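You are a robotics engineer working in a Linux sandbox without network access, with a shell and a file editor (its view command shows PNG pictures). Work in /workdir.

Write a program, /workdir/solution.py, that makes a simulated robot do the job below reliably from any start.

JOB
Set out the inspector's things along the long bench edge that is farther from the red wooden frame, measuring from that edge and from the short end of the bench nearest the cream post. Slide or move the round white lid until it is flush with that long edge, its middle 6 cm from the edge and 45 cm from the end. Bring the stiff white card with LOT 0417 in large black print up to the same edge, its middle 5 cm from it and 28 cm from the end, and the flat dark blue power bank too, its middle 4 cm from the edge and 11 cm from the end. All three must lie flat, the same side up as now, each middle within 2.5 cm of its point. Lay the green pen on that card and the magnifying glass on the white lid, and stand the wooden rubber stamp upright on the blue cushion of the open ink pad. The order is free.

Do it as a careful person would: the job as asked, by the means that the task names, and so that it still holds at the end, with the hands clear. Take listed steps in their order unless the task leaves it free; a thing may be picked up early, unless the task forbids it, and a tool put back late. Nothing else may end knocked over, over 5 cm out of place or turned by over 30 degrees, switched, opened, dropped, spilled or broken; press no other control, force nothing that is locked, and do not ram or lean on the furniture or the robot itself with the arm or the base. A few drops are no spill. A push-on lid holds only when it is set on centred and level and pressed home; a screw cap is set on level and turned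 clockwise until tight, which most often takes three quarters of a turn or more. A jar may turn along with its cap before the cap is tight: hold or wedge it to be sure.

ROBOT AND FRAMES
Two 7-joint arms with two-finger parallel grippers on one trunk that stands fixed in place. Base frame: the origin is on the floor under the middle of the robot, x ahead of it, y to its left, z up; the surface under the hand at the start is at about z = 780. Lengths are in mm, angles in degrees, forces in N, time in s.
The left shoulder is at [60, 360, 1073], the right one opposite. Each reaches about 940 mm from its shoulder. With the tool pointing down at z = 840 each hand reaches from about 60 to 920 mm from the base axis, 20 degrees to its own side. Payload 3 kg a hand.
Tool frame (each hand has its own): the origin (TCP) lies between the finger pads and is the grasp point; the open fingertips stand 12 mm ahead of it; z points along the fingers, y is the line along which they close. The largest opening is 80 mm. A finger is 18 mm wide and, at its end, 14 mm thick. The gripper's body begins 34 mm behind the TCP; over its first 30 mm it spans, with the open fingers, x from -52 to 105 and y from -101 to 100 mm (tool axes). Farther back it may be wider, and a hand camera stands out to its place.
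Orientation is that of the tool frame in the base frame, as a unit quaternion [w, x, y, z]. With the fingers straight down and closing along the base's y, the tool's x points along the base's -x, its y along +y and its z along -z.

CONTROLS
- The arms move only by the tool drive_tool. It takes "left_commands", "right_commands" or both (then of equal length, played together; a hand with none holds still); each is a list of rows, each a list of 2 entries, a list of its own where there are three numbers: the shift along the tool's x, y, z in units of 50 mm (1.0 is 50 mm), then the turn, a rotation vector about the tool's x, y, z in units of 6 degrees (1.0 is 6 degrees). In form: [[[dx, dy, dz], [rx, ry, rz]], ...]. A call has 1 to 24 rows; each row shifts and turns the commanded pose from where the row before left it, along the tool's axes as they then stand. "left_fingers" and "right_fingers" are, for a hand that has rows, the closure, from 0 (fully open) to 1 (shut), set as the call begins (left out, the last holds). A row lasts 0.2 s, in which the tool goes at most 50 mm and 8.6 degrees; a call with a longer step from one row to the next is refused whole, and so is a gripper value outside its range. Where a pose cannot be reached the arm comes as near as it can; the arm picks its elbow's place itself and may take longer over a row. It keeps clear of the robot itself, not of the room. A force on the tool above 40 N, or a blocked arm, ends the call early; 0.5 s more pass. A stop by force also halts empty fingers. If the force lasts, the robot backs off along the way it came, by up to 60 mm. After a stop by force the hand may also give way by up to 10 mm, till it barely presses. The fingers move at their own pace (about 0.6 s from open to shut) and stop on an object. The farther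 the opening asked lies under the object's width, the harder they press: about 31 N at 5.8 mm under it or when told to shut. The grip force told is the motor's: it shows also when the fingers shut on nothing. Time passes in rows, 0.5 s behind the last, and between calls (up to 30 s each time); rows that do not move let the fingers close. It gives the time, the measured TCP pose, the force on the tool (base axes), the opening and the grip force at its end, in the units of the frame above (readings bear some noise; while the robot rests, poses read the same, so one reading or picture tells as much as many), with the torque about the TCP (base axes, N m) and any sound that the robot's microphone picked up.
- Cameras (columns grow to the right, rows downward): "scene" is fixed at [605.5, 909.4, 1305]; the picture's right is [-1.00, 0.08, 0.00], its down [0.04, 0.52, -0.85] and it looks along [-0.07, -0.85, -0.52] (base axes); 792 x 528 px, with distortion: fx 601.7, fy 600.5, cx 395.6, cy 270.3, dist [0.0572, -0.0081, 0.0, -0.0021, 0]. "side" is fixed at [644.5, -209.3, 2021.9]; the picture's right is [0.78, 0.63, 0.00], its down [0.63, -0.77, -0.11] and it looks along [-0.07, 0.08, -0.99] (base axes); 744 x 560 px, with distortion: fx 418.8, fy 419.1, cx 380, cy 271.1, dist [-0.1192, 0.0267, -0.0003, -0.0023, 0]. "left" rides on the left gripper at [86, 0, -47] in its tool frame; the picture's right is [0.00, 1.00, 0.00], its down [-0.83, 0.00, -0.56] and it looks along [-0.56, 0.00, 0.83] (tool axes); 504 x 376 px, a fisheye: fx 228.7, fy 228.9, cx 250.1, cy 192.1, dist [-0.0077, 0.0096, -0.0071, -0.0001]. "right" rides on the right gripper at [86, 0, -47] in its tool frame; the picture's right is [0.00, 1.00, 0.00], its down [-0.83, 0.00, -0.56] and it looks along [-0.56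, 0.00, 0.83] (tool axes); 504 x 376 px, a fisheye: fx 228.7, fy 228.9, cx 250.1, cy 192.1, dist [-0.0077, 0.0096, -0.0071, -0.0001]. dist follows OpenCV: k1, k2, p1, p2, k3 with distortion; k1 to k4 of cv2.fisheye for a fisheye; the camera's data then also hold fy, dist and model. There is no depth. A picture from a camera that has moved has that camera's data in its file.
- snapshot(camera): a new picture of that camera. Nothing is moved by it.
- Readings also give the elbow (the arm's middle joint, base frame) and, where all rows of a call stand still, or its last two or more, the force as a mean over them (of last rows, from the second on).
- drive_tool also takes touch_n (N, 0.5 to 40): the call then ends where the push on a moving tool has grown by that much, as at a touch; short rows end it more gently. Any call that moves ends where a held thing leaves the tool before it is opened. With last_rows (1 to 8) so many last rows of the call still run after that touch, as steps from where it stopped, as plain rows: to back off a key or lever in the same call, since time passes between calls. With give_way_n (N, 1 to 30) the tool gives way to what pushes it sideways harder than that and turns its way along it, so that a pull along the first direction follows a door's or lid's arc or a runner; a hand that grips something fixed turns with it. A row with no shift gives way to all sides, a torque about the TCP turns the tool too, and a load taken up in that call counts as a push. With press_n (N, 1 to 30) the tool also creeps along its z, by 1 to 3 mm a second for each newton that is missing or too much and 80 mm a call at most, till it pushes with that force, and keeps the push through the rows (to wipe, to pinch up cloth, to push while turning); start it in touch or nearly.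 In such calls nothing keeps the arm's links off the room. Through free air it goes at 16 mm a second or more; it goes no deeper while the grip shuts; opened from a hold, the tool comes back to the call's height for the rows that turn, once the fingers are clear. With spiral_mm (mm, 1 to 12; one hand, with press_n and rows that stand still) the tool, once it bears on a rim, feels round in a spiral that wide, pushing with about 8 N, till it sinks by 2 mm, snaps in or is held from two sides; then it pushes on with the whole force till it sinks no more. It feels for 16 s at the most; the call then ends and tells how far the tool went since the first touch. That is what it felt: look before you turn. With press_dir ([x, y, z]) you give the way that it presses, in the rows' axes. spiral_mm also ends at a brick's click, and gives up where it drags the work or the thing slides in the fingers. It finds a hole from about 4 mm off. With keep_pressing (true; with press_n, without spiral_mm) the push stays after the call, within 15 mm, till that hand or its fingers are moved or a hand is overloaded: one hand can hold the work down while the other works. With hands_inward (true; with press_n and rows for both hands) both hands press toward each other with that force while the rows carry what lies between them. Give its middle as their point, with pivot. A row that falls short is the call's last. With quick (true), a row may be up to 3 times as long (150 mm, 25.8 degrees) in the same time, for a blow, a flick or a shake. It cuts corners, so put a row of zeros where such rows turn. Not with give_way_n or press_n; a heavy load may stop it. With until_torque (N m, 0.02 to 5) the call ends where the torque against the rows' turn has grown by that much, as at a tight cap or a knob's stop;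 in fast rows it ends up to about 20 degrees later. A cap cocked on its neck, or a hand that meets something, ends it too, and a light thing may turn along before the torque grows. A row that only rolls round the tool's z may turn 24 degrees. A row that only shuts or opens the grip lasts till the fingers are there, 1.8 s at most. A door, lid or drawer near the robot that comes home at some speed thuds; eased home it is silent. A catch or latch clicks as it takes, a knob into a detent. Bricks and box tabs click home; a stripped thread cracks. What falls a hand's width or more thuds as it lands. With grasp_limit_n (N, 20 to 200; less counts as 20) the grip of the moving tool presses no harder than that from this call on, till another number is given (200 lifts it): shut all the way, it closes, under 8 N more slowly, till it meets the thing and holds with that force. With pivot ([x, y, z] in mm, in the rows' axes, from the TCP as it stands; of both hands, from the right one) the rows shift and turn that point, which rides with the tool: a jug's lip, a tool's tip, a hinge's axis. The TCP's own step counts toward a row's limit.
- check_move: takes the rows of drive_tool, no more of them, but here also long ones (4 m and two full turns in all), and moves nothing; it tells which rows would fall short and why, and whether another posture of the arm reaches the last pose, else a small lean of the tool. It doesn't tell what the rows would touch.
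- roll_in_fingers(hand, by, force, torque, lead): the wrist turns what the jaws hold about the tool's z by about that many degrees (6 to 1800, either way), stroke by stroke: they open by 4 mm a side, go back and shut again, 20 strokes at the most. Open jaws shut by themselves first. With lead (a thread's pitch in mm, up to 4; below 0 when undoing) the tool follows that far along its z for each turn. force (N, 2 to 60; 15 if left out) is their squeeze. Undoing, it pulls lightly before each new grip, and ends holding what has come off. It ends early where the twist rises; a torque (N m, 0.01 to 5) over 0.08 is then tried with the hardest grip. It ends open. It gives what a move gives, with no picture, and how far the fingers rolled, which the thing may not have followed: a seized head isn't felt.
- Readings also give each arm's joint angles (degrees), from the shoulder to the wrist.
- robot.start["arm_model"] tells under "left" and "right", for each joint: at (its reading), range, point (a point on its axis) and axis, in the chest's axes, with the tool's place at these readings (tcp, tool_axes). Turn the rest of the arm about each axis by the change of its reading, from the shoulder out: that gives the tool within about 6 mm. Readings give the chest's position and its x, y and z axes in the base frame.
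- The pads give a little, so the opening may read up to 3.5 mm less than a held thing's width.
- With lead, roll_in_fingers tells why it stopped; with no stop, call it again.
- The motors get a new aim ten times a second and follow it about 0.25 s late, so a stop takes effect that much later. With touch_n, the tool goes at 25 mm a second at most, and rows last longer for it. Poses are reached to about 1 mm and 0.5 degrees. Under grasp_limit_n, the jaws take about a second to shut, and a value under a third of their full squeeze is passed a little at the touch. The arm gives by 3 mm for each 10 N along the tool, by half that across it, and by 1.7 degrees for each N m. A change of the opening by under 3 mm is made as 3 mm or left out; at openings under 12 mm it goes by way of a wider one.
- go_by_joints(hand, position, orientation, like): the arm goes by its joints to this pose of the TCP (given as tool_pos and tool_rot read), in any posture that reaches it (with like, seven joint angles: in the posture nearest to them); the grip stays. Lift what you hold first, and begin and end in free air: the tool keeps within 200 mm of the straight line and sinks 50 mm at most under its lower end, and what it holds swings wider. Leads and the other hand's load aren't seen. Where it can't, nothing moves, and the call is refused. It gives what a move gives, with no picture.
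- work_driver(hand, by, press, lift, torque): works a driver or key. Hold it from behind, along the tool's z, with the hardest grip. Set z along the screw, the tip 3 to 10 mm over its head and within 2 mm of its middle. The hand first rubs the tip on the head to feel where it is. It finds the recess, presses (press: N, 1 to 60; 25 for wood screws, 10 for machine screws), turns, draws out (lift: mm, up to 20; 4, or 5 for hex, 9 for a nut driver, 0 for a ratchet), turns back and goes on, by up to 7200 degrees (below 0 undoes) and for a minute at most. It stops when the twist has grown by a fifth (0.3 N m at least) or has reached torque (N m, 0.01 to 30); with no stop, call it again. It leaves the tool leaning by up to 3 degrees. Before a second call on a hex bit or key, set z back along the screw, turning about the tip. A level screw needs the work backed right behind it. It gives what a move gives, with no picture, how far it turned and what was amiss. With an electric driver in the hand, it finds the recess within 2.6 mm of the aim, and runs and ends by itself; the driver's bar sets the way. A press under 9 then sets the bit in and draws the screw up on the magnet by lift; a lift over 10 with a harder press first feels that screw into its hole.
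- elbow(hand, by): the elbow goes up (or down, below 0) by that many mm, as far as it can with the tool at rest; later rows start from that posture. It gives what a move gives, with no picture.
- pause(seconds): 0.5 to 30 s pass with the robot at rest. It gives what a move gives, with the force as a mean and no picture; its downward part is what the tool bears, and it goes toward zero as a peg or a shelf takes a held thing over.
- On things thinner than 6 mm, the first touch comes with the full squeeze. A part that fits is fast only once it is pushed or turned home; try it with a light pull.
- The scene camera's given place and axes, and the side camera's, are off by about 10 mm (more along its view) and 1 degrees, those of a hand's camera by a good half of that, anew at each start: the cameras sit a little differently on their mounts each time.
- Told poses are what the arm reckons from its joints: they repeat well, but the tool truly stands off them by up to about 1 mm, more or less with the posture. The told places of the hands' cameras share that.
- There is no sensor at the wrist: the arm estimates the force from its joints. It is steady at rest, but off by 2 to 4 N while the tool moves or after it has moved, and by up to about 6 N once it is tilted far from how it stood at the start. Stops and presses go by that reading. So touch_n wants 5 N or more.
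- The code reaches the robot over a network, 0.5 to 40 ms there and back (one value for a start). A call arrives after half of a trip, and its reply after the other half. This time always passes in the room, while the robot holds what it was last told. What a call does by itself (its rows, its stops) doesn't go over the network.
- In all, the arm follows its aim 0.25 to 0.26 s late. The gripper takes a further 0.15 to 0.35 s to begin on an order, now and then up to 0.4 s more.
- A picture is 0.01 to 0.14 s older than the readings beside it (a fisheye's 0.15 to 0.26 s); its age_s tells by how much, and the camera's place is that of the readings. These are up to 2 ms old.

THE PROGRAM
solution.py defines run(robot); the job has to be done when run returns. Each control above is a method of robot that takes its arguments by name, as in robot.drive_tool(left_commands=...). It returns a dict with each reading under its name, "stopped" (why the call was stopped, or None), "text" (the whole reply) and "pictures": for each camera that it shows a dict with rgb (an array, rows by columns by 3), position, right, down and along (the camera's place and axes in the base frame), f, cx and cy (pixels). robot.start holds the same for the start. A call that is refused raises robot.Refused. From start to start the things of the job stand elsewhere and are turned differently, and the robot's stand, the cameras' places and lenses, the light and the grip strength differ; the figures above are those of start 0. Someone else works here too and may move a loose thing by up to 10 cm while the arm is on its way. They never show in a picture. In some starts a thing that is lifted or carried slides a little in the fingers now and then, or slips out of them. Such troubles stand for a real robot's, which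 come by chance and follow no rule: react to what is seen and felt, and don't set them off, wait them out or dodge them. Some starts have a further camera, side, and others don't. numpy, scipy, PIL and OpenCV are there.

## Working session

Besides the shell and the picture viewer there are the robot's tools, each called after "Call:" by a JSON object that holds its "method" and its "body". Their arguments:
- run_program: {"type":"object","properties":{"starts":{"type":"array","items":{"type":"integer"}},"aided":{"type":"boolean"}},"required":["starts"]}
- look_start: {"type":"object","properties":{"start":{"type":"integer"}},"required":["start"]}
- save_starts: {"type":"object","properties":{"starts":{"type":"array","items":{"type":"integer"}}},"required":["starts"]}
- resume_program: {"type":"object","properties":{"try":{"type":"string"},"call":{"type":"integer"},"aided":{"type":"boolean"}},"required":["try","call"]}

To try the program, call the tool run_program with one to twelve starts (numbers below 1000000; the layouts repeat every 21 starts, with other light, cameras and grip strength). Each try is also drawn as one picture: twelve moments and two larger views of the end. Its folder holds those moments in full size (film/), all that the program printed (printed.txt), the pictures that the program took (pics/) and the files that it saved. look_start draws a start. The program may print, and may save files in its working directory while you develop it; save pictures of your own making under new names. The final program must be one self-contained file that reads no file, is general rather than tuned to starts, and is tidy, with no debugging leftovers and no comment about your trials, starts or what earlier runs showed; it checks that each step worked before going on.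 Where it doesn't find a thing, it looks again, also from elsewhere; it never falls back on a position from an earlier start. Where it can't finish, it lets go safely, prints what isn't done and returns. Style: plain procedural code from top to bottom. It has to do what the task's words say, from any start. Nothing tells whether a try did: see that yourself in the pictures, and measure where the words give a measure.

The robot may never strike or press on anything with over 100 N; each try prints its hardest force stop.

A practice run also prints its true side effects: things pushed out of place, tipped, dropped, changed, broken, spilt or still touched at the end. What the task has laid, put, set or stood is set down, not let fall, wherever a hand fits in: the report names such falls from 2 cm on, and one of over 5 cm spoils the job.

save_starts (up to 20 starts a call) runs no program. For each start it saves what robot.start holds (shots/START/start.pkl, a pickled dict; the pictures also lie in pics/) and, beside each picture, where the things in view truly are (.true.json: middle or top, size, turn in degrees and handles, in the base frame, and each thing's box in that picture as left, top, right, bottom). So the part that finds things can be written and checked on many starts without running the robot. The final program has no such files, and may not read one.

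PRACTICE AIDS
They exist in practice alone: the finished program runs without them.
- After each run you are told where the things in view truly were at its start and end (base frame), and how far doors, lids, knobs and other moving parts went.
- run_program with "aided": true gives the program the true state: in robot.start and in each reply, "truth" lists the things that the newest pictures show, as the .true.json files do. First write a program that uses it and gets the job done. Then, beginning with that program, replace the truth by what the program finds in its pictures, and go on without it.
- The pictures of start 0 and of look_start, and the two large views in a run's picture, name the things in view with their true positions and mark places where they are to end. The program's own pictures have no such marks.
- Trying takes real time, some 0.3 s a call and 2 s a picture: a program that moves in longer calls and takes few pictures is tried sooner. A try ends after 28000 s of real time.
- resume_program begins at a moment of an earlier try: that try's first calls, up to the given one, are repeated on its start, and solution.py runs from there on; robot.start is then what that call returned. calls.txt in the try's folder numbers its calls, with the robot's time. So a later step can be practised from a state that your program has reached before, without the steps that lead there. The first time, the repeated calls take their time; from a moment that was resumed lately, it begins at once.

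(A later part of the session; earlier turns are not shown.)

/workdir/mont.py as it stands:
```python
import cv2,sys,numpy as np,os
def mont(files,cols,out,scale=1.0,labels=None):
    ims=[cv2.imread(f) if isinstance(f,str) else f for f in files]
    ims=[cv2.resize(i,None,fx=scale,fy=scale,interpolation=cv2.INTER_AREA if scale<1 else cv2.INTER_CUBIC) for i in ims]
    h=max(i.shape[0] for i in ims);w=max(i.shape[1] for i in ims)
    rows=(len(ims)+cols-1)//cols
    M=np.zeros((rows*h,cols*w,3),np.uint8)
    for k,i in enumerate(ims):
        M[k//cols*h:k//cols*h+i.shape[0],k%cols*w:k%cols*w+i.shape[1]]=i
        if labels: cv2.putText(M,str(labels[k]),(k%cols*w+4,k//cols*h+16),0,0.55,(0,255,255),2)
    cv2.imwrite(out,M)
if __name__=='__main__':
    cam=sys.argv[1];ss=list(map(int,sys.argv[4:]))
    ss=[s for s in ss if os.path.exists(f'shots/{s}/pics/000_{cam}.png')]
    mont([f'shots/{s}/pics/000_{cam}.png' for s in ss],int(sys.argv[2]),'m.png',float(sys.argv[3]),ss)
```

Call:
{"method": "run_program", "body": {"starts": [1,2], "aided": true}}

```text
start 1: the program ran to its end; ended at 53 s after 39 calls; force stops 0; side effects: none; picture: runs/010_start1/film.png
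truly, at the start (base frame, mm): lid middle [500.0, 90.0, 785.0], turned 90.0 degrees; bare bench strip top [430.0, -120.0, 780.0], turned 90.0 degrees; inspection card middle [406.0, 334.0, 780.0], turned 90.0 degrees; power bank middle [531.0, 325.0, 787.0], turned 90.0 degrees; pen middle [363.0, -109.0, 785.0], turned 60.0 degrees; magnifying glass middle [373.0, -472.0, 789.0], turned -158.0 degrees; rubber stamp middle [495.0, -321.0, 819.0], turned -148.0 degrees; ink pad top [515.0, -70.0, 794.0], turned 170.0 degrees; green-slip bag middle [635.0, -52.0, 895.0], turned 90.0 degrees; steel bowl middle [680.0, -260.0, 809.0], turned 90.0 degrees; rejected pin middle [666.0, -260.0, 788.0], turned 84.0 degrees; rejected pin middle [680.0, -258.0, 788.0], turned -85.0 degrees; rejected pin middle [694.0, -263.0, 788.0], turned 98.0 degrees; blue-slip bag middle [635.0, 112.0, 910.0], turned 90.0 degrees; ink pad middle [509.0, -106.0, 788.0], turned 170.0 degrees; large pin bag middle [725.0, -458.0, 910.0], turned 90.0 degrees
truly, at the end (base frame, mm): lid middle [500.0, 90.0, 785.0], turned 90.0 degrees; bare bench strip top [430.0, -120.0, 780.0], turned 90.0 degrees; inspection card middle [406.0, 334.0, 780.0], turned 90.0 degrees; power bank middle [531.0, 325.0, 787.0], turned 90.0 degrees; pen middle [363.0, -109.0, 785.0], turned 60.0 degrees; magnifying glass middle [373.0, -472.0, 789.0], turned -158.0 degrees; rubber stamp middle [495.0, -321.0, 819.0], turned -148.0 degrees; ink pad top [515.0, -70.0, 794.0], turned 170.0 degrees; ink pad middle [509.0, -106.0, 788.0], turned 170.0 degrees; green-slip bag middle [635.0, -52.0, 895.0], turned 90.0 degrees; blue-slip bag middle [635.0, 112.0, 910.0], turned 90.0 degrees; rejected pin middle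 [666.0, -260.0, 788.0], turned 84.0 degrees; steel bowl middle [680.0, -260.0, 809.0], turned 90.0 degrees; rejected pin middle [680.0, -258.0, 788.0], turned -85.0 degrees; rejected pin middle [694.0, -263.0, 788.0], turned 98.0 degrees; black phone middle [901.0, -84.0, 811.0], turned 29.0 degrees

start 2: the program ran to its end; ended at 54 s after 39 calls; force stops 0; side effects: none; picture: runs/010_start2/film.png
truly, at the start (base frame, mm): lid middle [750.0, 90.0, 785.0], turned 90.0 degrees; bare bench strip top [680.0, -120.0, 780.0], turned 90.0 degrees; inspection card middle [579.0, 317.0, 780.0], turned 90.0 degrees; power bank middle [666.0, 329.0, 787.0], turned 90.0 degrees; pen middle [701.0, -177.0, 785.0], turned -21.0 degrees; magnifying glass middle [661.0, -404.0, 789.0], turned 19.0 degrees; rubber stamp middle [754.0, -266.0, 819.0], turned 179.0 degrees; ink pad top [786.0, -60.0, 794.0], turned 90.0 degrees; ink pad middle [750.0, -60.0, 788.0], turned 90.0 degrees; green-slip bag middle [885.0, -52.0, 895.0], turned 90.0 degrees; rejected pin middle [916.0, -260.0, 788.0], turned 84.0 degrees; steel bowl middle [930.0, -260.0, 809.0], turned 90.0 degrees; rejected pin middle [930.0, -258.0, 788.0], turned -85.0 degrees; rejected pin middle [944.0, -263.0, 788.0], turned 98.0 degrees
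truly, at the end (base frame, mm): lid middle [750.0, 90.0, 785.0], turned 90.0 degrees; bare bench strip top [680.0, -120.0, 780.0], turned 90.0 degrees; inspection card middle [579.0, 317.0, 780.0], turned 90.0 degrees; power bank middle [666.0, 329.0, 787.0], turned 90.0 degrees; pen middle [701.0, -177.0, 785.0], turned -21.0 degrees; magnifying glass middle [661.0, -404.0, 789.0], turned 19.0 degrees; rubber stamp middle [754.0, -266.0, 819.0], turned 179.0 degrees; ink pad top [786.0, -60.0, 794.0], turned 90.0 degrees; ink pad middle [750.0, -60.0, 788.0], turned 90.0 degrees; green-slip bag middle [885.0, -52.0, 895.0], turned 90.0 degrees; blue-slip bag middle [885.0, 112.0, 910.0], turned 90.0 degrees; rejected pin middle [916.0, -260.0, 788.0], turned 84.0 degrees; steel bowl middle [930.0, -260.0, 809.0], turned 90.0 degrees; rejected pin middle [930.0, -258.0, 788.0], turned -85.0 degrees; rejected pin middle [944.0, -263.0, 788.0], turned 98.0 degrees; black phone middle [1151.0, -84.0, 811.0], turned 29.0 degrees
```

```bash
cd /workdir; ls runs/010_start1; python3 - <<'E'
import pickle
from mont import mont
d=pickle.load(open('runs/010_start1/log.pkl','rb'))
mont([l['pic']['rgb'][...,::-1].copy() for l in d['log']],5,'m.png',0.75,[l['hand'][0]+' '+l['tag'] for l in d['log']])
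E
```

```text
calls.txt
film
film.png
log.pkl
pics
printed.txt
solution.py
```

View /workdir/m.png

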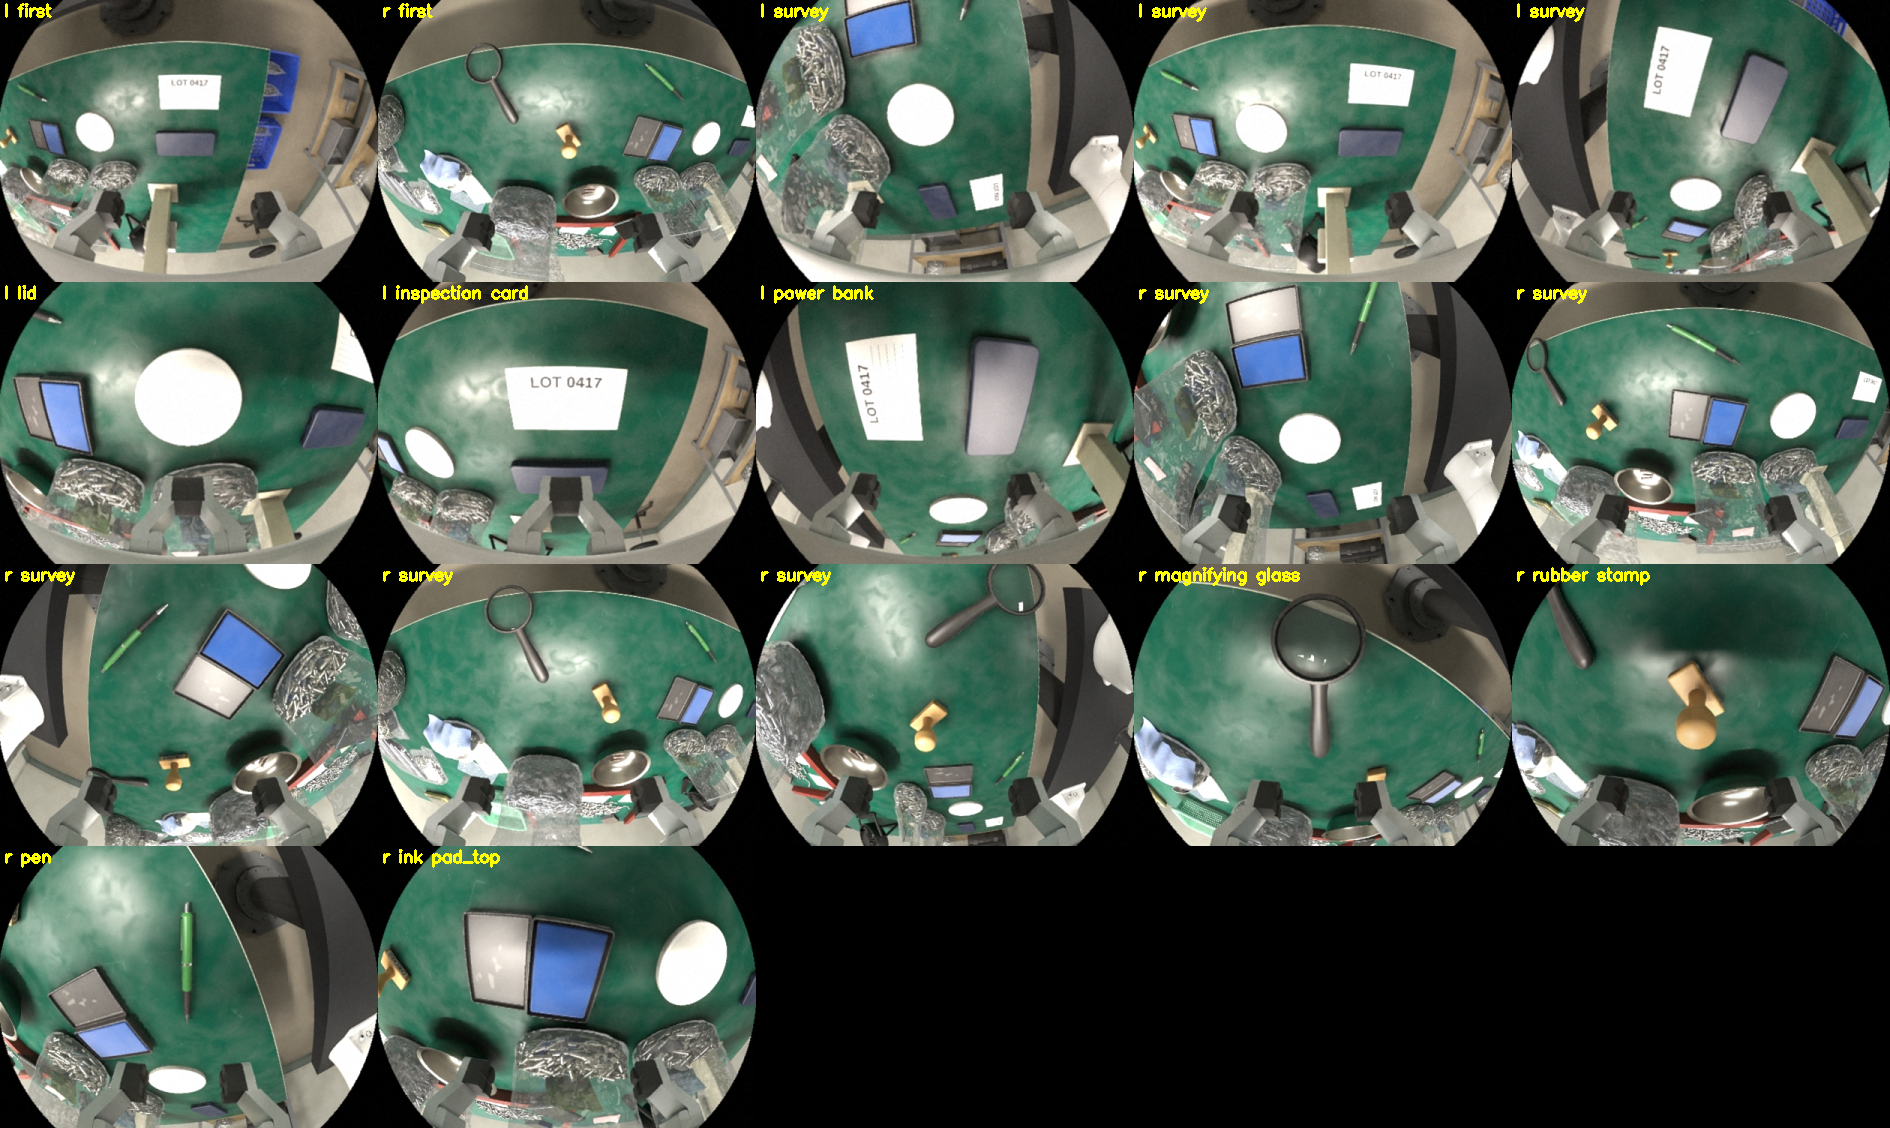

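Call:
{"method": "run_program", "body": {"starts": [3,5,6,7,8,9,11,13,14,16,18,19], "aided": true}}

```text
start 3: the program ran to its end; ended at 57 s after 39 calls; force stops 0; side effects: none; picture: runs/011_start3/film.png
truly, at the start (base frame, mm): lid middle [600.0, 40.0, 785.0], turned 90.0 degrees; bare bench strip top [530.0, -170.0, 780.0], turned 90.0 degrees; inspection card middle [627.0, 320.0, 780.0], turned 90.0 degrees; power bank middle [542.0, 341.0, 787.0], turned 90.0 degrees; pen middle [555.0, -263.0, 785.0], turned 109.0 degrees; magnifying glass middle [580.0, -529.0, 789.0], turned 148.0 degrees; rubber stamp middle [490.0, -299.0, 819.0], turned -83.0 degrees; ink pad top [636.0, -110.0, 794.0], turned 90.0 degrees; blue-slip bag middle [735.0, 62.0, 910.0], turned 90.0 degrees; black desk fan plug middle [894.0, 205.0, 915.0], turned 90.0 degrees; steel bowl middle [780.0, -310.0, 809.0], turned 90.0 degrees; rejected pin middle [766.0, -310.0, 788.0], turned 84.0 degrees; green-slip bag middle [735.0, -102.0, 895.0], turned 90.0 degrees; rejected pin middle [780.0, -308.0, 788.0], turned -85.0 degrees; large pin bag middle [825.0, -508.0, 910.0], turned 90.0 degrees; rejected pin middle [794.0, -313.0, 788.0], turned 98.0 degrees
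truly, at the end (base frame, mm): lid middle [600.0, 40.0, 785.0], turned 90.0 degrees; bare bench strip top [530.0, -170.0, 780.0], turned 90.0 degrees; inspection card middle [627.0, 320.0, 780.0], turned 90.0 degrees; power bank middle [542.0, 341.0, 787.0], turned 90.0 degrees; pen middle [555.0, -263.0, 785.0], turned 109.0 degrees; magnifying glass middle [580.0, -529.0, 789.0], turned 148.0 degrees; rubber stamp middle [490.0, -299.0, 819.0], turned -83.0 degrees; ink pad top [636.0, -110.0, 794.0], turned 90.0 degrees; ink pad middle [600.0, -110.0, 788.0], turned 90.0 degrees; green-slip bag middle [735.0, -102.0, 895.0], turned 90.0 degrees; blue-slip bag middle [735.0, 62.0, 910.0], turned 90.0 degrees; rejected pin middle [766.0, -310.0, 788.0], turned 84.0 degrees; steel bowl middle [780.0, -310.0, 809.0], turned 90.0 degrees; rejected pin middle [780.0, -308.0, 788.0], turned -85.0 degrees; rejected pin middle [794.0, -313.0, 788.0], turned 98.0 degrees; black phone middle [1001.0, -134.0, 811.0], turned 29.0 degrees
truly, parts that move: fan rotor turns from 0 (shut) to 360 (open) degrees: -0 at the start, -0 to -0 on the way, -0 at the end

start 5: the program ran to its end; ended at 55 s after 39 calls; force stops 0; side effects: none; picture: runs/011_start5/film.png
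truly, at the start (base frame, mm): lid middle [550.0, 40.0, 785.0], turned 90.0 degrees; bare bench strip top [480.0, -170.0, 780.0], turned 90.0 degrees; inspection card middle [448.0, 325.0, 780.0], turned 90.0 degrees; power bank middle [526.0, 385.0, 787.0], turned 90.0 degrees; pen middle [418.0, -210.0, 785.0], turned -177.0 degrees; magnifying glass middle [453.0, -388.0, 789.0], turned 132.0 degrees; rubber stamp middle [607.0, -299.0, 819.0], turned -107.0 degrees; ink pad top [586.0, -110.0, 794.0], turned 90.0 degrees; green-slip bag middle [685.0, -103.0, 895.0], turned 90.0 degrees; steel bowl middle [730.0, -310.0, 809.0], turned 90.0 degrees; ink pad middle [550.0, -110.0, 788.0], turned 90.0 degrees; rejected pin middle [716.0, -310.0, 788.0], turned 84.0 degrees; rejected pin middle [730.0, -308.0, 788.0], turned -85.0 degrees; rejected pin middle [744.0, -313.0, 788.0], turned 98.0 degrees; black desk fan plug middle [844.0, 205.0, 915.0], turned 90.0 degrees; blue-slip bag middle [685.0, 61.0, 910.0], turned 90.0 degrees
truly, at the end (base frame, mm): lid middle [550.0, 40.0, 785.0], turned 90.0 degrees; bare bench strip top [480.0, -170.0, 780.0], turned 90.0 degrees; inspection card middle [448.0, 325.0, 780.0], turned 90.0 degrees; power bank middle [526.0, 385.0, 787.0], turned 90.0 degrees; pen middle [418.0, -210.0, 785.0], turned -177.0 degrees; magnifying glass middle [453.0, -388.0, 789.0], turned 132.0 degrees; rubber stamp middle [607.0, -299.0, 819.0], turned -107.0 degrees; ink pad top [586.0, -110.0, 794.0], turned 90.0 degrees; ink pad middle [550.0, -110.0, 788.0], turned 90.0 degrees; green-slip bag middle [685.0, -103.0, 895.0], turned 90.0 degrees; blue-slip bag middle [685.0, 61.0, 910.0], turned 90.0 degrees; steel bowl middle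 [730.0, -310.0, 809.0], turned 90.0 degrees; black phone middle [951.0, -134.0, 811.0], turned 29.0 degrees; black desk fan plug middle [844.0, 205.0, 915.0], turned 90.0 degrees; black desk fan cord middle [875.0, 203.0, 813.0]; large pin bag middle [774.0, -509.0, 910.0], turned 90.0 degrees
truly, parts that move: fan rotor turns from 0 (shut) to 360 (open) degrees: -0 at the start, -0 to -0 on the way, -0 at the end

start 6: the program ran to its end; ended at 56 s after 39 calls; force stops 0; side effects: none; picture: runs/011_start6/film.png
truly, at the start (base frame, mm): lid middle [600.0, 90.0, 785.0], turned 90.0 degrees; bare bench strip top [530.0, -120.0, 780.0], turned 90.0 degrees; inspection card middle [633.0, 357.0, 780.0], turned 90.0 degrees; power bank middle [518.0, 398.0, 787.0], turned 90.0 degrees; pen middle [474.0, -121.0, 785.0], turned 73.0 degrees; magnifying glass middle [483.0, -372.0, 789.0], turned 143.0 degrees; rubber stamp middle [585.0, -185.0, 819.0], turned -19.0 degrees; ink pad top [636.0, -60.0, 794.0], turned 90.0 degrees; blue-slip bag middle [735.0, 111.0, 910.0], turned 90.0 degrees; green-slip bag middle [735.0, -53.0, 895.0], turned 90.0 degrees; ink pad middle [600.0, -60.0, 788.0], turned 90.0 degrees; black desk fan plug middle [894.0, 255.0, 915.0], turned 90.0 degrees; steel bowl middle [780.0, -260.0, 809.0], turned 90.0 degrees; rejected pin middle [766.0, -260.0, 788.0], turned 84.0 degrees; rejected pin middle [780.0, -258.0, 788.0], turned -85.0 degrees; rejected pin middle [794.0, -263.0, 788.0], turned 98.0 degrees
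truly, at the end (base frame, mm): lid middle [600.0, 90.0, 785.0], turned 90.0 degrees; bare bench strip top [530.0, -120.0, 780.0], turned 90.0 degrees; inspection card middle [633.0, 357.0, 780.0], turned 90.0 degrees; power bank middle [518.0, 398.0, 787.0], turned 90.0 degrees; pen middle [474.0, -121.0, 785.0], turned 73.0 degrees; magnifying glass middle [483.0, -372.0, 789.0], turned 143.0 degrees; rubber stamp middle [585.0, -185.0, 819.0], turned -19.0 degrees; ink pad top [636.0, -60.0, 794.0], turned 90.0 degrees; ink pad middle [600.0, -60.0, 788.0], turned 90.0 degrees; green-slip bag middle [735.0, -53.0, 895.0], turned 90.0 degrees; blue-slip bag middle [735.0, 111.0, 910.0], turned 90.0 degrees; rejected pin middle [766.0, -260.0, 788.0], turned 84.0 degrees; steel bowl middle [780.0, -260.0, 809.0], turned 90.0 degrees; rejected pin middle [780.0, -258.0, 788.0], turned -85.0 degrees; rejected pin middle [794.0, -263.0, 788.0], turned 98.0 degrees; black phone middle [1001.0, -84.0, 811.0], turned 29.0 degrees
truly, parts that move: fan rotor turns from 0 (shut) to 360 (open) degrees: -0 at the start, -0 to -0 on the way, -0 at the end

start 7: the program ran to its end; ended at 52 s after 39 calls; force stops 0; side effects: none; picture: runs/011_start7/film.png
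truly, at the start (base frame, mm): lid middle [550.0, 90.0, 785.0], turned 90.0 degrees; bare bench strip top [480.0, -120.0, 780.0], turned 90.0 degrees; inspection card middle [427.0, 337.0, 780.0], turned 90.0 degrees; power bank middle [574.0, 307.0, 787.0], turned 90.0 degrees; pen middle [402.0, -103.0, 785.0], turned -139.0 degrees; magnifying glass middle [435.0, -369.0, 789.0], turned -124.0 degrees; rubber stamp middle [565.0, -235.0, 819.0], turned -79.0 degrees; ink pad top [537.0, -21.0, 794.0], turned 177.0 degrees; green-slip bag middle [685.0, -53.0, 895.0], turned 90.0 degrees; ink pad middle [535.0, -57.0, 788.0], turned 177.0 degrees; blue-slip bag middle [685.0, 111.0, 910.0], turned 90.0 degrees; steel bowl middle [730.0, -260.0, 809.0], turned 90.0 degrees; rejected pin middle [716.0, -260.0, 788.0], turned 84.0 degrees; rejected pin middle [730.0, -258.0, 788.0], turned -85.0 degrees; rejected pin middle [744.0, -263.0, 788.0], turned 98.0 degrees; black desk fan plug middle [844.0, 255.0, 915.0], turned 90.0 degrees
truly, at the end (base frame, mm): lid middle [550.0, 90.0, 785.0], turned 90.0 degrees; bare bench strip top [480.0, -120.0, 780.0], turned 90.0 degrees; inspection card middle [427.0, 337.0, 780.0], turned 90.0 degrees; power bank middle [574.0, 307.0, 787.0], turned 90.0 degrees; pen middle [402.0, -103.0, 785.0], turned -139.0 degrees; magnifying glass middle [435.0, -369.0, 789.0], turned -124.0 degrees; rubber stamp middle [565.0, -235.0, 819.0], turned -79.0 degrees; ink pad top [537.0, -21.0, 794.0], turned 177.0 degrees; ink pad middle [535.0, -57.0, 788.0], turned 177.0 degrees; green-slip bag middle [685.0, -53.0, 895.0], turned 90.0 degrees; blue-slip bag middle [685.0, 111.0, 910.0], turned 90.0 degrees; rejected pin middle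 [716.0, -260.0, 788.0], turned 84.0 degrees; steel bowl middle [730.0, -260.0, 809.0], turned 90.0 degrees; rejected pin middle [730.0, -258.0, 788.0], turned -85.0 degrees; rejected pin middle [744.0, -263.0, 788.0], turned 98.0 degrees; black desk fan plug middle [844.0, 255.0, 915.0], turned 90.0 degrees

start 8: the program ran to its end; ended at 52 s after 39 calls; force stops 0; side effects: none; picture: runs/011_start8/film.png
truly, at the start (base frame, mm): lid middle [600.0, 140.0, 785.0], turned 90.0 degrees; bare bench strip top [530.0, -70.0, 780.0], turned 90.0 degrees; inspection card middle [474.0, 415.0, 780.0], turned 90.0 degrees; power bank middle [618.0, 319.0, 787.0], turned 90.0 degrees; pen middle [455.0, -174.0, 785.0], turned 165.0 degrees; magnifying glass middle [592.0, -349.0, 789.0], turned -123.0 degrees; rubber stamp middle [610.0, -166.0, 819.0], turned -174.0 degrees; ink pad top [636.0, -10.0, 794.0], turned 90.0 degrees; green-slip bag middle [735.0, -2.0, 895.0], turned 90.0 degrees; ink pad middle [600.0, -10.0, 788.0], turned 90.0 degrees; steel bowl middle [780.0, -210.0, 809.0], turned 90.0 degrees; rejected pin middle [766.0, -210.0, 788.0], turned 84.0 degrees; rejected pin middle [780.0, -208.0, 788.0], turned -85.0 degrees; blue-slip bag middle [735.0, 162.0, 910.0], turned 90.0 degrees; rejected pin middle [794.0, -213.0, 788.0], turned 98.0 degrees; large pin bag middle [825.0, -408.0, 910.0], turned 90.0 degrees
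truly, at the end (base frame, mm): lid middle [600.0, 140.0, 785.0], turned 90.0 degrees; bare bench strip top [530.0, -70.0, 780.0], turned 90.0 degrees; inspection card middle [474.0, 415.0, 780.0], turned 90.0 degrees; power bank middle [618.0, 319.0, 787.0], turned 90.0 degrees; pen middle [455.0, -174.0, 785.0], turned 165.0 degrees; magnifying glass middle [592.0, -349.0, 789.0], turned -123.0 degrees; rubber stamp middle [610.0, -166.0, 819.0], turned -174.0 degrees; ink pad top [636.0, -10.0, 794.0], turned 90.0 degrees; ink pad middle [600.0, -10.0, 788.0], turned 90.0 degrees; green-slip bag middle [735.0, -2.0, 895.0], turned 90.0 degrees; blue-slip bag middle [735.0, 162.0, 910.0], turned 90.0 degrees; rejected pin middle [766.0, -210.0, 788.0], turned 84.0 degrees; steel bowl middle [780.0, -210.0, 809.0], turned 90.0 degrees; rejected pin middle [780.0, -208.0, 788.0], turned -85.0 degrees; rejected pin middle [794.0, -213.0, 788.0], turned 98.0 degrees; black phone middle [1001.0, -34.0, 811.0], turned 29.0 degrees

start 9: the program ran to its end; ended at 58 s after 39 calls; force stops 0; side effects: none; picture: runs/011_start9/film.png
truly, at the start (base frame, mm): lid middle [550.0, 90.0, 785.0], turned 90.0 degrees; bare bench strip top [480.0, -120.0, 780.0], turned 90.0 degrees; inspection card middle [424.0, 320.0, 780.0], turned 90.0 degrees; power bank middle [607.0, 310.0, 787.0], turned 90.0 degrees; pen middle [390.0, -130.0, 785.0], turned 90.0 degrees; magnifying glass middle [435.0, -508.0, 789.0], turned -51.0 degrees; rubber stamp middle [581.0, -333.0, 819.0], turned 26.0 degrees; ink pad top [507.0, -118.0, 794.0], turned -5.0 degrees; green-slip bag middle [685.0, -52.0, 895.0], turned 90.0 degrees; blue-slip bag middle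 [685.0, 112.0, 910.0], turned 90.0 degrees; steel bowl middle [730.0, -260.0, 809.0], turned 90.0 degrees; rejected pin middle [716.0, -260.0, 788.0], turned 84.0 degrees; rejected pin middle [730.0, -258.0, 788.0], turned -85.0 degrees; rejected pin middle [744.0, -263.0, 788.0], turned 98.0 degrees; ink pad middle [510.0, -82.0, 788.0], turned -5.0 degrees; large pin bag middle [775.0, -458.0, 910.0], turned 90.0 degrees
truly, at the end (base frame, mm): lid middle [550.0, 90.0, 785.0], turned 90.0 degrees; bare bench strip top [480.0, -120.0, 780.0], turned 90.0 degrees; inspection card middle [424.0, 320.0, 780.0], turned 90.0 degrees; power bank middle [607.0, 310.0, 787.0], turned 90.0 degrees; pen middle [390.0, -130.0, 785.0], turned 90.0 degrees; magnifying glass middle [435.0, -508.0, 789.0], turned -51.0 degrees; rubber stamp middle [581.0, -333.0, 819.0], turned 26.0 degrees; ink pad top [507.0, -118.0, 794.0], turned -5.0 degrees; ink pad middle [510.0, -82.0, 788.0], turned -5.0 degrees; green-slip bag middle [685.0, -52.0, 895.0], turned 90.0 degrees; steel bowl middle [730.0, -260.0, 809.0], turned 90.0 degrees; blue-slip bag middle [685.0, 112.0, 910.0], turned 90.0 degrees; large pin bag middle [775.0, -458.0, 910.0], turned 90.0 degrees
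truly, parts that move: fan rotor turns from 0 (shut) to 360 (open) degrees: -0 at the start, -0 to -0 on the way, -0 at the end

start 11: the program ran to its end; ended at 57 s after 39 calls; force stops 0; side effects: none; picture: runs/011_start11/film.png
truly, at the start (base frame, mm): lid middle [550.0, 90.0, 785.0], turned 90.0 degrees; bare bench strip top [480.0, -120.0, 780.0], turned 90.0 degrees; inspection card middle [408.0, 389.0, 780.0], turned 90.0 degrees; power bank middle [540.0, 429.0, 787.0], turned 90.0 degrees; pen middle [363.0, -121.0, 785.0], turned -89.0 degrees; magnifying glass middle [466.0, -241.0, 789.0], turned -92.0 degrees; rubber stamp middle [615.0, -347.0, 819.0], turned -81.0 degrees; ink pad top [490.0, -42.0, 794.0], turned -94.0 degrees; green-slip bag middle [685.0, -52.0, 895.0], turned 90.0 degrees; ink pad middle [526.0, -45.0, 788.0], turned -94.0 degrees; steel bowl middle [730.0, -260.0, 809.0], turned 90.0 degrees; rejected pin middle [716.0, -260.0, 788.0], turned 84.0 degrees; rejected pin middle [730.0, -258.0, 788.0], turned -85.0 degrees; blue-slip bag middle [685.0, 112.0, 910.0], turned 90.0 degrees; rejected pin middle [744.0, -263.0, 788.0], turned 98.0 degrees; black desk fan plug middle [844.0, 255.0, 915.0], turned 90.0 degrees
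truly, at the end (base frame, mm): lid middle [550.0, 90.0, 785.0], turned 90.0 degrees; bare bench strip top [480.0, -120.0, 780.0], turned 90.0 degrees; inspection card middle [408.0, 389.0, 780.0], turned 90.0 degrees; power bank middle [540.0, 429.0, 787.0], turned 90.0 degrees; pen middle [363.0, -121.0, 785.0], turned -89.0 degrees; magnifying glass middle [466.0, -241.0, 789.0], turned -92.0 degrees; rubber stamp middle [615.0, -347.0, 819.0], turned -81.0 degrees; ink pad top [490.0, -42.0, 794.0], turned -94.0 degrees; ink pad middle [526.0, -45.0, 788.0], turned -94.0 degrees; green-slip bag middle [685.0, -52.0, 895.0], turned 90.0 degrees; blue-slip bag middle [685.0, 112.0, 910.0], turned 90.0 degrees; rejected pin middle [716.0, -260.0, 788.0], turned 84.0 degrees; steel bowl middle [730.0, -260.0, 809.0], turned 90.0 degrees; rejected pin middle [730.0, -258.0, 788.0], turned -85.0 degrees; rejected pin middle [744.0, -263.0, 788.0], turned 98.0 degrees

start 13: the program ran to its end; ended at 54 s after 39 calls; force stops 0; side effects: none; picture: runs/011_start13/film.png
truly, at the start (base frame, mm): lid middle [550.0, 90.0, 785.0], turned 90.0 degrees; bare bench strip top [480.0, -120.0, 780.0], turned 90.0 degrees; inspection card middle [421.0, 315.0, 780.0], turned 90.0 degrees; power bank middle [574.0, 254.0, 787.0], turned 90.0 degrees; pen middle [408.0, -111.0, 785.0], turned 77.0 degrees; magnifying glass middle [432.0, -342.0, 789.0], turned 3.0 degrees; rubber stamp middle [568.0, -356.0, 819.0], turned -107.0 degrees; ink pad top [567.0, -106.0, 794.0], turned -176.0 degrees; ink pad middle [569.0, -142.0, 788.0], turned -176.0 degrees; green-slip bag middle [685.0, -52.0, 895.0], turned 90.0 degrees; blue-slip bag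 middle [685.0, 112.0, 910.0], turned 90.0 degrees; black desk fan plug middle [844.0, 255.0, 915.0], turned 90.0 degrees; steel bowl middle [730.0, -260.0, 809.0], turned 90.0 degrees; rejected pin middle [716.0, -260.0, 788.0], turned 84.0 degrees; rejected pin middle [730.0, -258.0, 788.0], turned -85.0 degrees; rejected pin middle [744.0, -263.0, 788.0], turned 98.0 degrees
truly, at the end (base frame, mm): lid middle [550.0, 90.0, 785.0], turned 90.0 degrees; bare bench strip top [480.0, -120.0, 780.0], turned 90.0 degrees; inspection card middle [421.0, 315.0, 780.0], turned 90.0 degrees; power bank middle [574.0, 254.0, 787.0], turned 90.0 degrees; pen middle [408.0, -111.0, 785.0], turned 77.0 degrees; magnifying glass middle [432.0, -342.0, 789.0], turned 3.0 degrees; rubber stamp middle [568.0, -356.0, 819.0], turned -107.0 degrees; ink pad top [567.0, -106.0, 794.0], turned -176.0 degrees; ink pad middle [569.0, -142.0, 788.0], turned -176.0 degrees; green-slip bag middle [685.0, -52.0, 895.0], turned 90.0 degrees; rejected pin middle [716.0, -260.0, 788.0], turned 84.0 degrees; steel bowl middle [730.0, -260.0, 809.0], turned 90.0 degrees; blue-slip bag middle [685.0, 112.0, 910.0], turned 90.0 degrees; rejected pin middle [730.0, -258.0, 788.0], turned -85.0 degrees; rejected pin middle [744.0, -263.0, 788.0], turned 98.0 degrees; black phone middle [951.0, -84.0, 811.0], turned 29.0 degrees

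start 14: the program ran to its end; ended at 55 s after 39 calls; force stops 0; side effects: none; picture: runs/011_start14/film.png
truly, at the start (base frame, mm): lid middle [550.0, 90.0, 785.0], turned 90.0 degrees; bare bench strip top [480.0, -120.0, 780.0], turned 90.0 degrees; inspection card middle [432.0, 288.0, 780.0], turned 90.0 degrees; power bank middle [602.0, 365.0, 787.0], turned 90.0 degrees; pen middle [359.0, -223.0, 785.0], turned -90.0 degrees; magnifying glass middle [439.0, -364.0, 789.0], turned -82.0 degrees; rubber stamp middle [578.0, -248.0, 819.0], turned 109.0 degrees; ink pad top [484.0, -93.0, 794.0], turned -117.0 degrees; green-slip bag middle [685.0, -52.0, 895.0], turned 90.0 degrees; ink pad middle [516.0, -110.0, 788.0], turned -117.0 degrees; steel bowl middle [730.0, -260.0, 809.0], turned 90.0 degrees; rejected pin middle [716.0, -260.0, 788.0], turned 84.0 degrees; rejected pin middle [730.0, -258.0, 788.0], turned -85.0 degrees; rejected pin middle [744.0, -263.0, 788.0], turned 98.0 degrees; blue-slip bag middle [685.0, 112.0, 910.0], turned 90.0 degrees; large pin bag middle [775.0, -458.0, 910.0], turned 90.0 degrees
truly, at the end (base frame, mm): lid middle [550.0, 90.0, 785.0], turned 90.0 degrees; bare bench strip top [480.0, -120.0, 780.0], turned 90.0 degrees; inspection card middle [432.0, 288.0, 780.0], turned 90.0 degrees; power bank middle [602.0, 365.0, 787.0], turned 90.0 degrees; pen middle [359.0, -223.0, 785.0], turned -90.0 degrees; magnifying glass middle [439.0, -364.0, 789.0], turned -82.0 degrees; rubber stamp middle [578.0, -248.0, 819.0], turned 109.0 degrees; ink pad top [484.0, -93.0, 794.0], turned -117.0 degrees; ink pad middle [516.0, -110.0, 788.0], turned -117.0 degrees; green-slip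 bag middle [685.0, -52.0, 895.0], turned 90.0 degrees; blue-slip bag middle [685.0, 112.0, 910.0], turned 90.0 degrees; rejected pin middle [716.0, -260.0, 788.0], turned 84.0 degrees; steel bowl middle [730.0, -260.0, 809.0], turned 90.0 degrees; rejected pin middle [730.0, -258.0, 788.0], turned -85.0 degrees; rejected pin middle [744.0, -263.0, 788.0], turned 98.0 degrees

start 16: the program ran to its end; ended at 55 s after 39 calls; force stops 0; side effects: none; picture: runs/011_start16/film.png
truly, at the start (base frame, mm): lid middle [600.0, 90.0, 785.0], turned 90.0 degrees; bare bench strip top [530.0, -120.0, 780.0], turned 90.0 degrees; inspection card middle [661.0, 356.0, 780.0], turned 90.0 degrees; power bank middle [525.0, 405.0, 787.0], turned 90.0 degrees; pen middle [501.0, -173.0, 785.0], turned -12.0 degrees; magnifying glass middle [530.0, -529.0, 789.0], turned 138.0 degrees; rubber stamp middle [494.0, -289.0, 819.0], turned 39.0 degrees; ink pad top [636.0, -60.0, 794.0], turned 90.0 degrees; green-slip bag middle [735.0, -52.0, 895.0], turned 90.0 degrees; ink pad middle [600.0, -60.0, 788.0], turned 90.0 degrees; steel bowl middle [780.0, -260.0, 809.0], turned 90.0 degrees; rejected pin middle [766.0, -260.0, 788.0], turned 84.0 degrees; rejected pin middle [780.0, -258.0, 788.0], turned -85.0 degrees; rejected pin middle [794.0, -263.0, 788.0], turned 98.0 degrees; blue-slip bag middle [735.0, 112.0, 910.0], turned 90.0 degrees; black desk fan plug middle [894.0, 255.0, 915.0], turned 90.0 degrees
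truly, at the end (base frame, mm): lid middle [600.0, 90.0, 785.0], turned 90.0 degrees; bare bench strip top [530.0, -120.0, 780.0], turned 90.0 degrees; inspection card middle [661.0, 356.0, 780.0], turned 90.0 degrees; power bank middle [525.0, 405.0, 787.0], turned 90.0 degrees; pen middle [501.0, -173.0, 785.0], turned -12.0 degrees; magnifying glass middle [530.0, -529.0, 789.0], turned 138.0 degrees; rubber stamp middle [494.0, -289.0, 819.0], turned 39.0 degrees; ink pad top [636.0, -60.0, 794.0], turned 90.0 degrees; ink pad middle [600.0, -60.0, 788.0], turned 90.0 degrees; green-slip bag middle [735.0, -52.0, 895.0], turned 90.0 degrees; blue-slip bag middle [735.0, 112.0, 910.0], turned 90.0 degrees; rejected pin middle [766.0, -260.0, 788.0], turned 84.0 degrees; steel bowl middle [780.0, -260.0, 809.0], turned 90.0 degrees; rejected pin middle [780.0, -258.0, 788.0], turned -85.0 degrees; rejected pin middle [794.0, -263.0, 788.0], turned 98.0 degrees; black phone middle [1001.0, -84.0, 811.0], turned 29.0 degrees
truly, parts that move: fan rotor turns from 0 (shut) to 360 (open) degrees: -0 at the start, -0 to -0 on the way, -0 at the end

start 18: the program ran to its end; ended at 54 s after 39 calls; force stops 0; side effects: none; picture: runs/011_start18/film.png
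truly, at the start (base frame, mm): lid middle [550.0, 90.0, 785.0], turned 90.0 degrees; bare bench strip top [480.0, -120.0, 780.0], turned 90.0 degrees; inspection card middle [407.0, 376.0, 780.0], turned 90.0 degrees; power bank middle [556.0, 233.0, 787.0], turned 90.0 degrees; pen middle [417.0, -160.0, 785.0], turned -158.0 degrees; magnifying glass middle [530.0, -302.0, 789.0], turned -174.0 degrees; rubber stamp middle [420.0, -59.0, 819.0], turned 170.0 degrees; ink pad top [586.0, -60.0, 794.0], turned 90.0 degrees; green-slip bag middle [685.0, -53.0, 895.0], turned 90.0 degrees; ink pad middle [550.0, -60.0, 788.0], turned 90.0 degrees; steel bowl middle [730.0, -260.0, 809.0], turned 90.0 degrees; rejected pin middle [716.0, -260.0, 788.0], turned 84.0 degrees; rejected pin middle [730.0, -258.0, 788.0], turned -85.0 degrees; rejected pin middle [744.0, -263.0, 788.0], turned 98.0 degrees; blue-slip bag middle [685.0, 111.0, 910.0], turned 90.0 degrees; large pin bag middle [774.0, -459.0, 910.0], turned 90.0 degrees
truly, at the end (base frame, mm): lid middle [550.0, 90.0, 785.0], turned 90.0 degrees; bare bench strip top [480.0, -120.0, 780.0], turned 90.0 degrees; inspection card middle [407.0, 376.0, 780.0], turned 90.0 degrees; power bank middle [556.0, 233.0, 787.0], turned 90.0 degrees; pen middle [417.0, -160.0, 785.0], turned -158.0 degrees; magnifying glass middle [530.0, -302.0, 789.0], turned -174.0 degrees; rubber stamp middle [420.0, -59.0, 819.0], turned 170.0 degrees; ink pad top [586.0, -60.0, 794.0], turned 90.0 degrees; ink pad middle [550.0, -60.0, 788.0], turned 90.0 degrees; green-slip bag middle [685.0, -53.0, 895.0], turned 90.0 degrees; blue-slip bag middle [685.0, 111.0, 910.0], turned 90.0 degrees; steel bowl middle [730.0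, -260.0, 809.0], turned 90.0 degrees; rejected pin middle [744.0, -263.0, 788.0], turned 98.0 degrees; black phone middle [951.0, -84.0, 811.0], turned 29.0 degrees; large pin bag middle [774.0, -459.0, 910.0], turned 90.0 degrees; black desk fan cord middle [875.0, 253.0, 813.0]
truly, parts that move: fan rotor turns from 0 (shut) to 360 (open) degrees: -0 at the start, -0 to -0 on the way, -0 at the end

start 19: the program ran to its end; ended at 55 s after 39 calls; force stops 0; side effects: none; picture: runs/011_start19/film.png
truly, at the start (base frame, mm): lid middle [750.0, 90.0, 785.0], turned 90.0 degrees; bare bench strip top [680.0, -120.0, 780.0], turned 90.0 degrees; inspection card middle [610.0, 325.0, 780.0], turned 90.0 degrees; power bank middle [777.0, 252.0, 787.0], turned 90.0 degrees; pen middle [747.0, -162.0, 785.0], turned 12.0 degrees; magnifying glass middle [635.0, -382.0, 789.0], turned 145.0 degrees; rubber stamp middle [630.0, -136.0, 819.0], turned 94.0 degrees; ink pad top [786.0, -60.0, 794.0], turned 90.0 degrees; ink pad middle [750.0, -60.0, 788.0], turned 90.0 degrees; green-slip bag middle [885.0, -52.0, 895.0], turned 90.0 degrees; rejected pin middle [916.0, -260.0, 788.0], turned 84.0 degrees; steel bowl middle [930.0, -260.0, 809.0], turned 90.0 degrees; rejected pin middle [930.0, -258.0, 788.0], turned -85.0 degrees; rejected pin middle [944.0, -263.0, 788.0], turned 98.0 degrees; blue-slip bag middle [885.0, 112.0, 910.0], turned 90.0 degrees; large pin bag middle [975.0, -458.0, 910.0], turned 90.0 degrees
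truly, at the end (base frame, mm): lid middle [750.0, 90.0, 785.0], turned 90.0 degrees; bare bench strip top [680.0, -120.0, 780.0], turned 90.0 degrees; inspection card middle [610.0, 325.0, 780.0], turned 90.0 degrees; power bank middle [777.0, 252.0, 787.0], turned 90.0 degrees; pen middle [747.0, -162.0, 785.0], turned 12.0 degrees; magnifying glass middle [635.0, -382.0, 789.0], turned 145.0 degrees; rubber stamp middle [630.0, -136.0, 819.0], turned 94.0 degrees; ink pad top [786.0, -60.0, 794.0], turned 90.0 degrees; ink pad middle [750.0, -60.0, 788.0], turned 90.0 degrees; green-slip bag middle [885.0, -52.0, 895.0], turned 90.0 degrees; blue-slip bag middle [885.0, 112.0, 910.0], turned 90.0 degrees; rejected pin middle [916.0, -260.0, 788.0], turned 84.0 degrees; steel bowl middle [930.0, -260.0, 809.0], turned 90.0 degrees; rejected pin middle [930.0, -258.0, 788.0], turned -85.0 degrees; rejected pin middle [944.0, -263.0, 788.0], turned 98.0 degrees; black phone middle [1151.0, -84.0, 811.0], turned 29.0 degrees
```

```bash
cd /workdir; mkdir -p data; for d in runs/010_* runs/011_*; do cp $d/log.pkl data/s${d##*start}.pkl; done; cat > ref.py <<'E'
import pickle,glob,numpy as np,cv2
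from scipy.spatial.transform import Rotation as Rot
from scipy.optimize import least_squares
from scipy import ndimage as ndi
def cam(p,c=np.zeros(6)):
    A=np.stack([p['right'],p['down'],p['along']],1)
    return p['position']+A@c[:3], A@Rot.from_rotvec(np.radians(c[3:])).as_matrix()
def proj(p,c,P):
    o,A=cam(p,c); q=(P-o)@A; r=np.hypot(q[...,0],q[...,1])+1e-9; t=np.arctan2(r,q[...,2]); k=p['dist']
    d=t*(1+k[0]*t**2+k[1]*t**4+k[2]*t**6+k[3]*t**8)/r
    return np.stack([p['cx']+p['f']*d*q[...,0],p['cy']+p['fy']*d*q[...,1]],-1)
def place(t,L):
    c=t.get('centre',t.get('top')); a=np.radians(t['yaw']); L=np.array(L,float)
    return np.stack([c[0]+L[:,0]*np.cos(a)-L[:,1]*np.sin(a),c[1]+L[:,0]*np.sin(a)+L[:,1]*np.cos(a),780+L[:,2]],1)
def samp(im,uv): return ndi.map_coordinates(im,[uv[...,1],uv[...,0]],order=1,mode='nearest')
def edges(l,c,T,rng):
    p=l['pic']; out=[]; im=p['rgb'].astype(float)
    a=np.linspace(0,2*np.pi,40,endpoint=False)
    lid=place(T['lid'],np.c_[58*np.cos(a),58*np.sin(a),0*a+9]); n=lid-np.r_[T['lid']['centre'][:2],789]; n/=58
    far=((lid-p['position'])[:,:2]*n[:,:2]).sum(1)>0
    S=[(lid[far],n[far],im[...,0])]
    for name,hx,hy,z,ch in (('inspection card',63.5,38,0.8,im[...,0]),('ink pad_top',48,29,14,im[...,2]-im[...,0])):
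        s=np.linspace(-.8,.8,7); o=np.ones(7)
        L=np.r_[np.c_[s*hx,o*hy],np.c_[s*hx,-o*hy],np.c_[o*hx,s*hy],np.c_[-o*hx,s*hy]]; N=np.repeat([[0,1],[0,-1],[1,0],[-1,0]],7,0)
        P=place(T[name],np.c_[L,np.full(28,z)]); S.append((P,place(T[name],np.c_[L+N,np.full(28,z)])-P,ch))
    for P,n,ch in S:
        uv=proj(p,c,P); tg=proj(p,c,P+np.cross(n,[0,0,1]))-uv; nn=np.c_[-tg[:,1],tg[:,0]]; nn/=np.linalg.norm(nn,axis=1)[:,None]
        nn*=np.sign((nn*(proj(p,c,P+n)-uv)).sum(1))[:,None]
        k=np.arange(-rng,rng+.1,.25); pr=samp(ch,uv[:,None]+k[None,:,None]*nn[:,None]); g=-ndi.gaussian_filter1d(pr,3,axis=1,order=1)*4
        i=g.argmax(1); ok=(g.max(1)>18)&(uv[:,1]<240)&(uv[:,1]>8)&(np.hypot(uv[:,0]-250,uv[:,1]-190)<225)&(i>0)&(i<len(k)-1)
        out.append((P[ok],(uv+k[i][:,None]*nn)[ok],nn[ok]))
    return [np.concatenate(x) for x in zip(*out)]
if __name__=='__main__':
  for f in sorted(glob.glob('data/s*.pkl')):
    d=pickle.load(open(f,'rb')); d['cal']={}
    for h in ('left','right'):
        ls=[l for l in d['log'] if l['hand']==h]; c=np.zeros(6)
        for rng in (14,8,4,3):
            E=[edges(l,c,d['T'],rng) for l in ls]
            fun=lambda c:np.concatenate([((proj(l['pic'],c,e[0])-e[1])*e[2]).sum(1) for l,e in zip(ls,E)])
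            r=least_squares(fun,c,loss='soft_l1'); c=r.x
        d['cal'][h]=c; print(f[5:-4],h[0],c.round(1),round(np.median(abs(r.fun)),2),end=' | ' if h=='left' else '\n')
    pickle.dump(d,open(f,'wb'))
E
python3 ref.py
```

```text
s1 l [-0.6  3.5 -0.  -0.5  0.3 -0.2] 0.73 | s1 r [ 2.1 -6.4 12.2 -0.3  0.2  0.2] 0.65
s11 l [ 1.  -0.8  9.7 -0.8  0.8  0.1] 0.5 | s11 r [ 2.6 -2.7  0.5 -0.5  0.7 -0.3] 0.74
s13 l [-6.3 -0.1  2.8 -0.5 -0.1  0.6] 0.5 | s13 r [-9.   0.3  6.9  0.4  0.5  0.5] 0.53
s14 l [-1.2  1.3  3.3  0.3 -0.3 -0. ] 0.52 | s14 r [ 2.1 -7.6 -1.1 -0.6 -0.2 -0.4] 0.52
s16 l [-1.9  1.5 -5.4 -0.5 -0.1  0.3] 0.51 | s16 r [-7.6  1.5  8.9  0.   0.8 -0.2] 0.51
s18 l [-0.5  2.7  6.9  0.2  0.1 -0.2] 0.55 | s18 r [ -3.2   1.5 -16.4  -0.1   0.   -0.2] 0.75
s19 l [-5.4  0.6 -4.  -0.1  0.5  0.1] 0.5 | s19 r [-3.3  3.3 -1.1  0.4  0.8  0. ] 0.68
s2 l [ 1.1 -0.8  1.3 -0.4  0.   0.1] 0.51 | s2 r [-0.4  3.   1.2  0.4  0.1 -0.1] 0.62
s3 l [  1.6  -2.6 -12.2  -0.    0.4   0.2] 0.47 | s3 r [ 0.  -0.4  1.6 -0.4 -0.1  0.2] 0.54
s5 l [ -0.3   3.1 -11.1  -0.2  -0.1   0.2] 0.48 | s5 r [-2.2  1.1 16.5  0.1  0.4  0.9] 0.8
s6 l [-3.5  5.7 -1.6 -0.1  0.3 -0.1] 0.49 | s6 r [-3.1 -1.2 -8.3 -0.2 -0.1 -0.2] 0.53
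s7 l [-5.7  0.5  0.   0.4  0.6  0.3] 0.5 | s7 r [ 0.  -1.1  3.4 -1.3  1.  -0.4] 0.71
s8 l [ 3.9  4.  -1.9 -0.7 -0.2  0.1] 0.75 | s8 r [-0.3  1.3 -2.7 -0.   0.2  0.7] 0.51
s9 l [ 7.3  4.2  0.4  0.2  0.4 -0.5] 0.49 | s9 r [-2.8 -2.3  5.5  0.1  0.1 -0.1] 0.62
```

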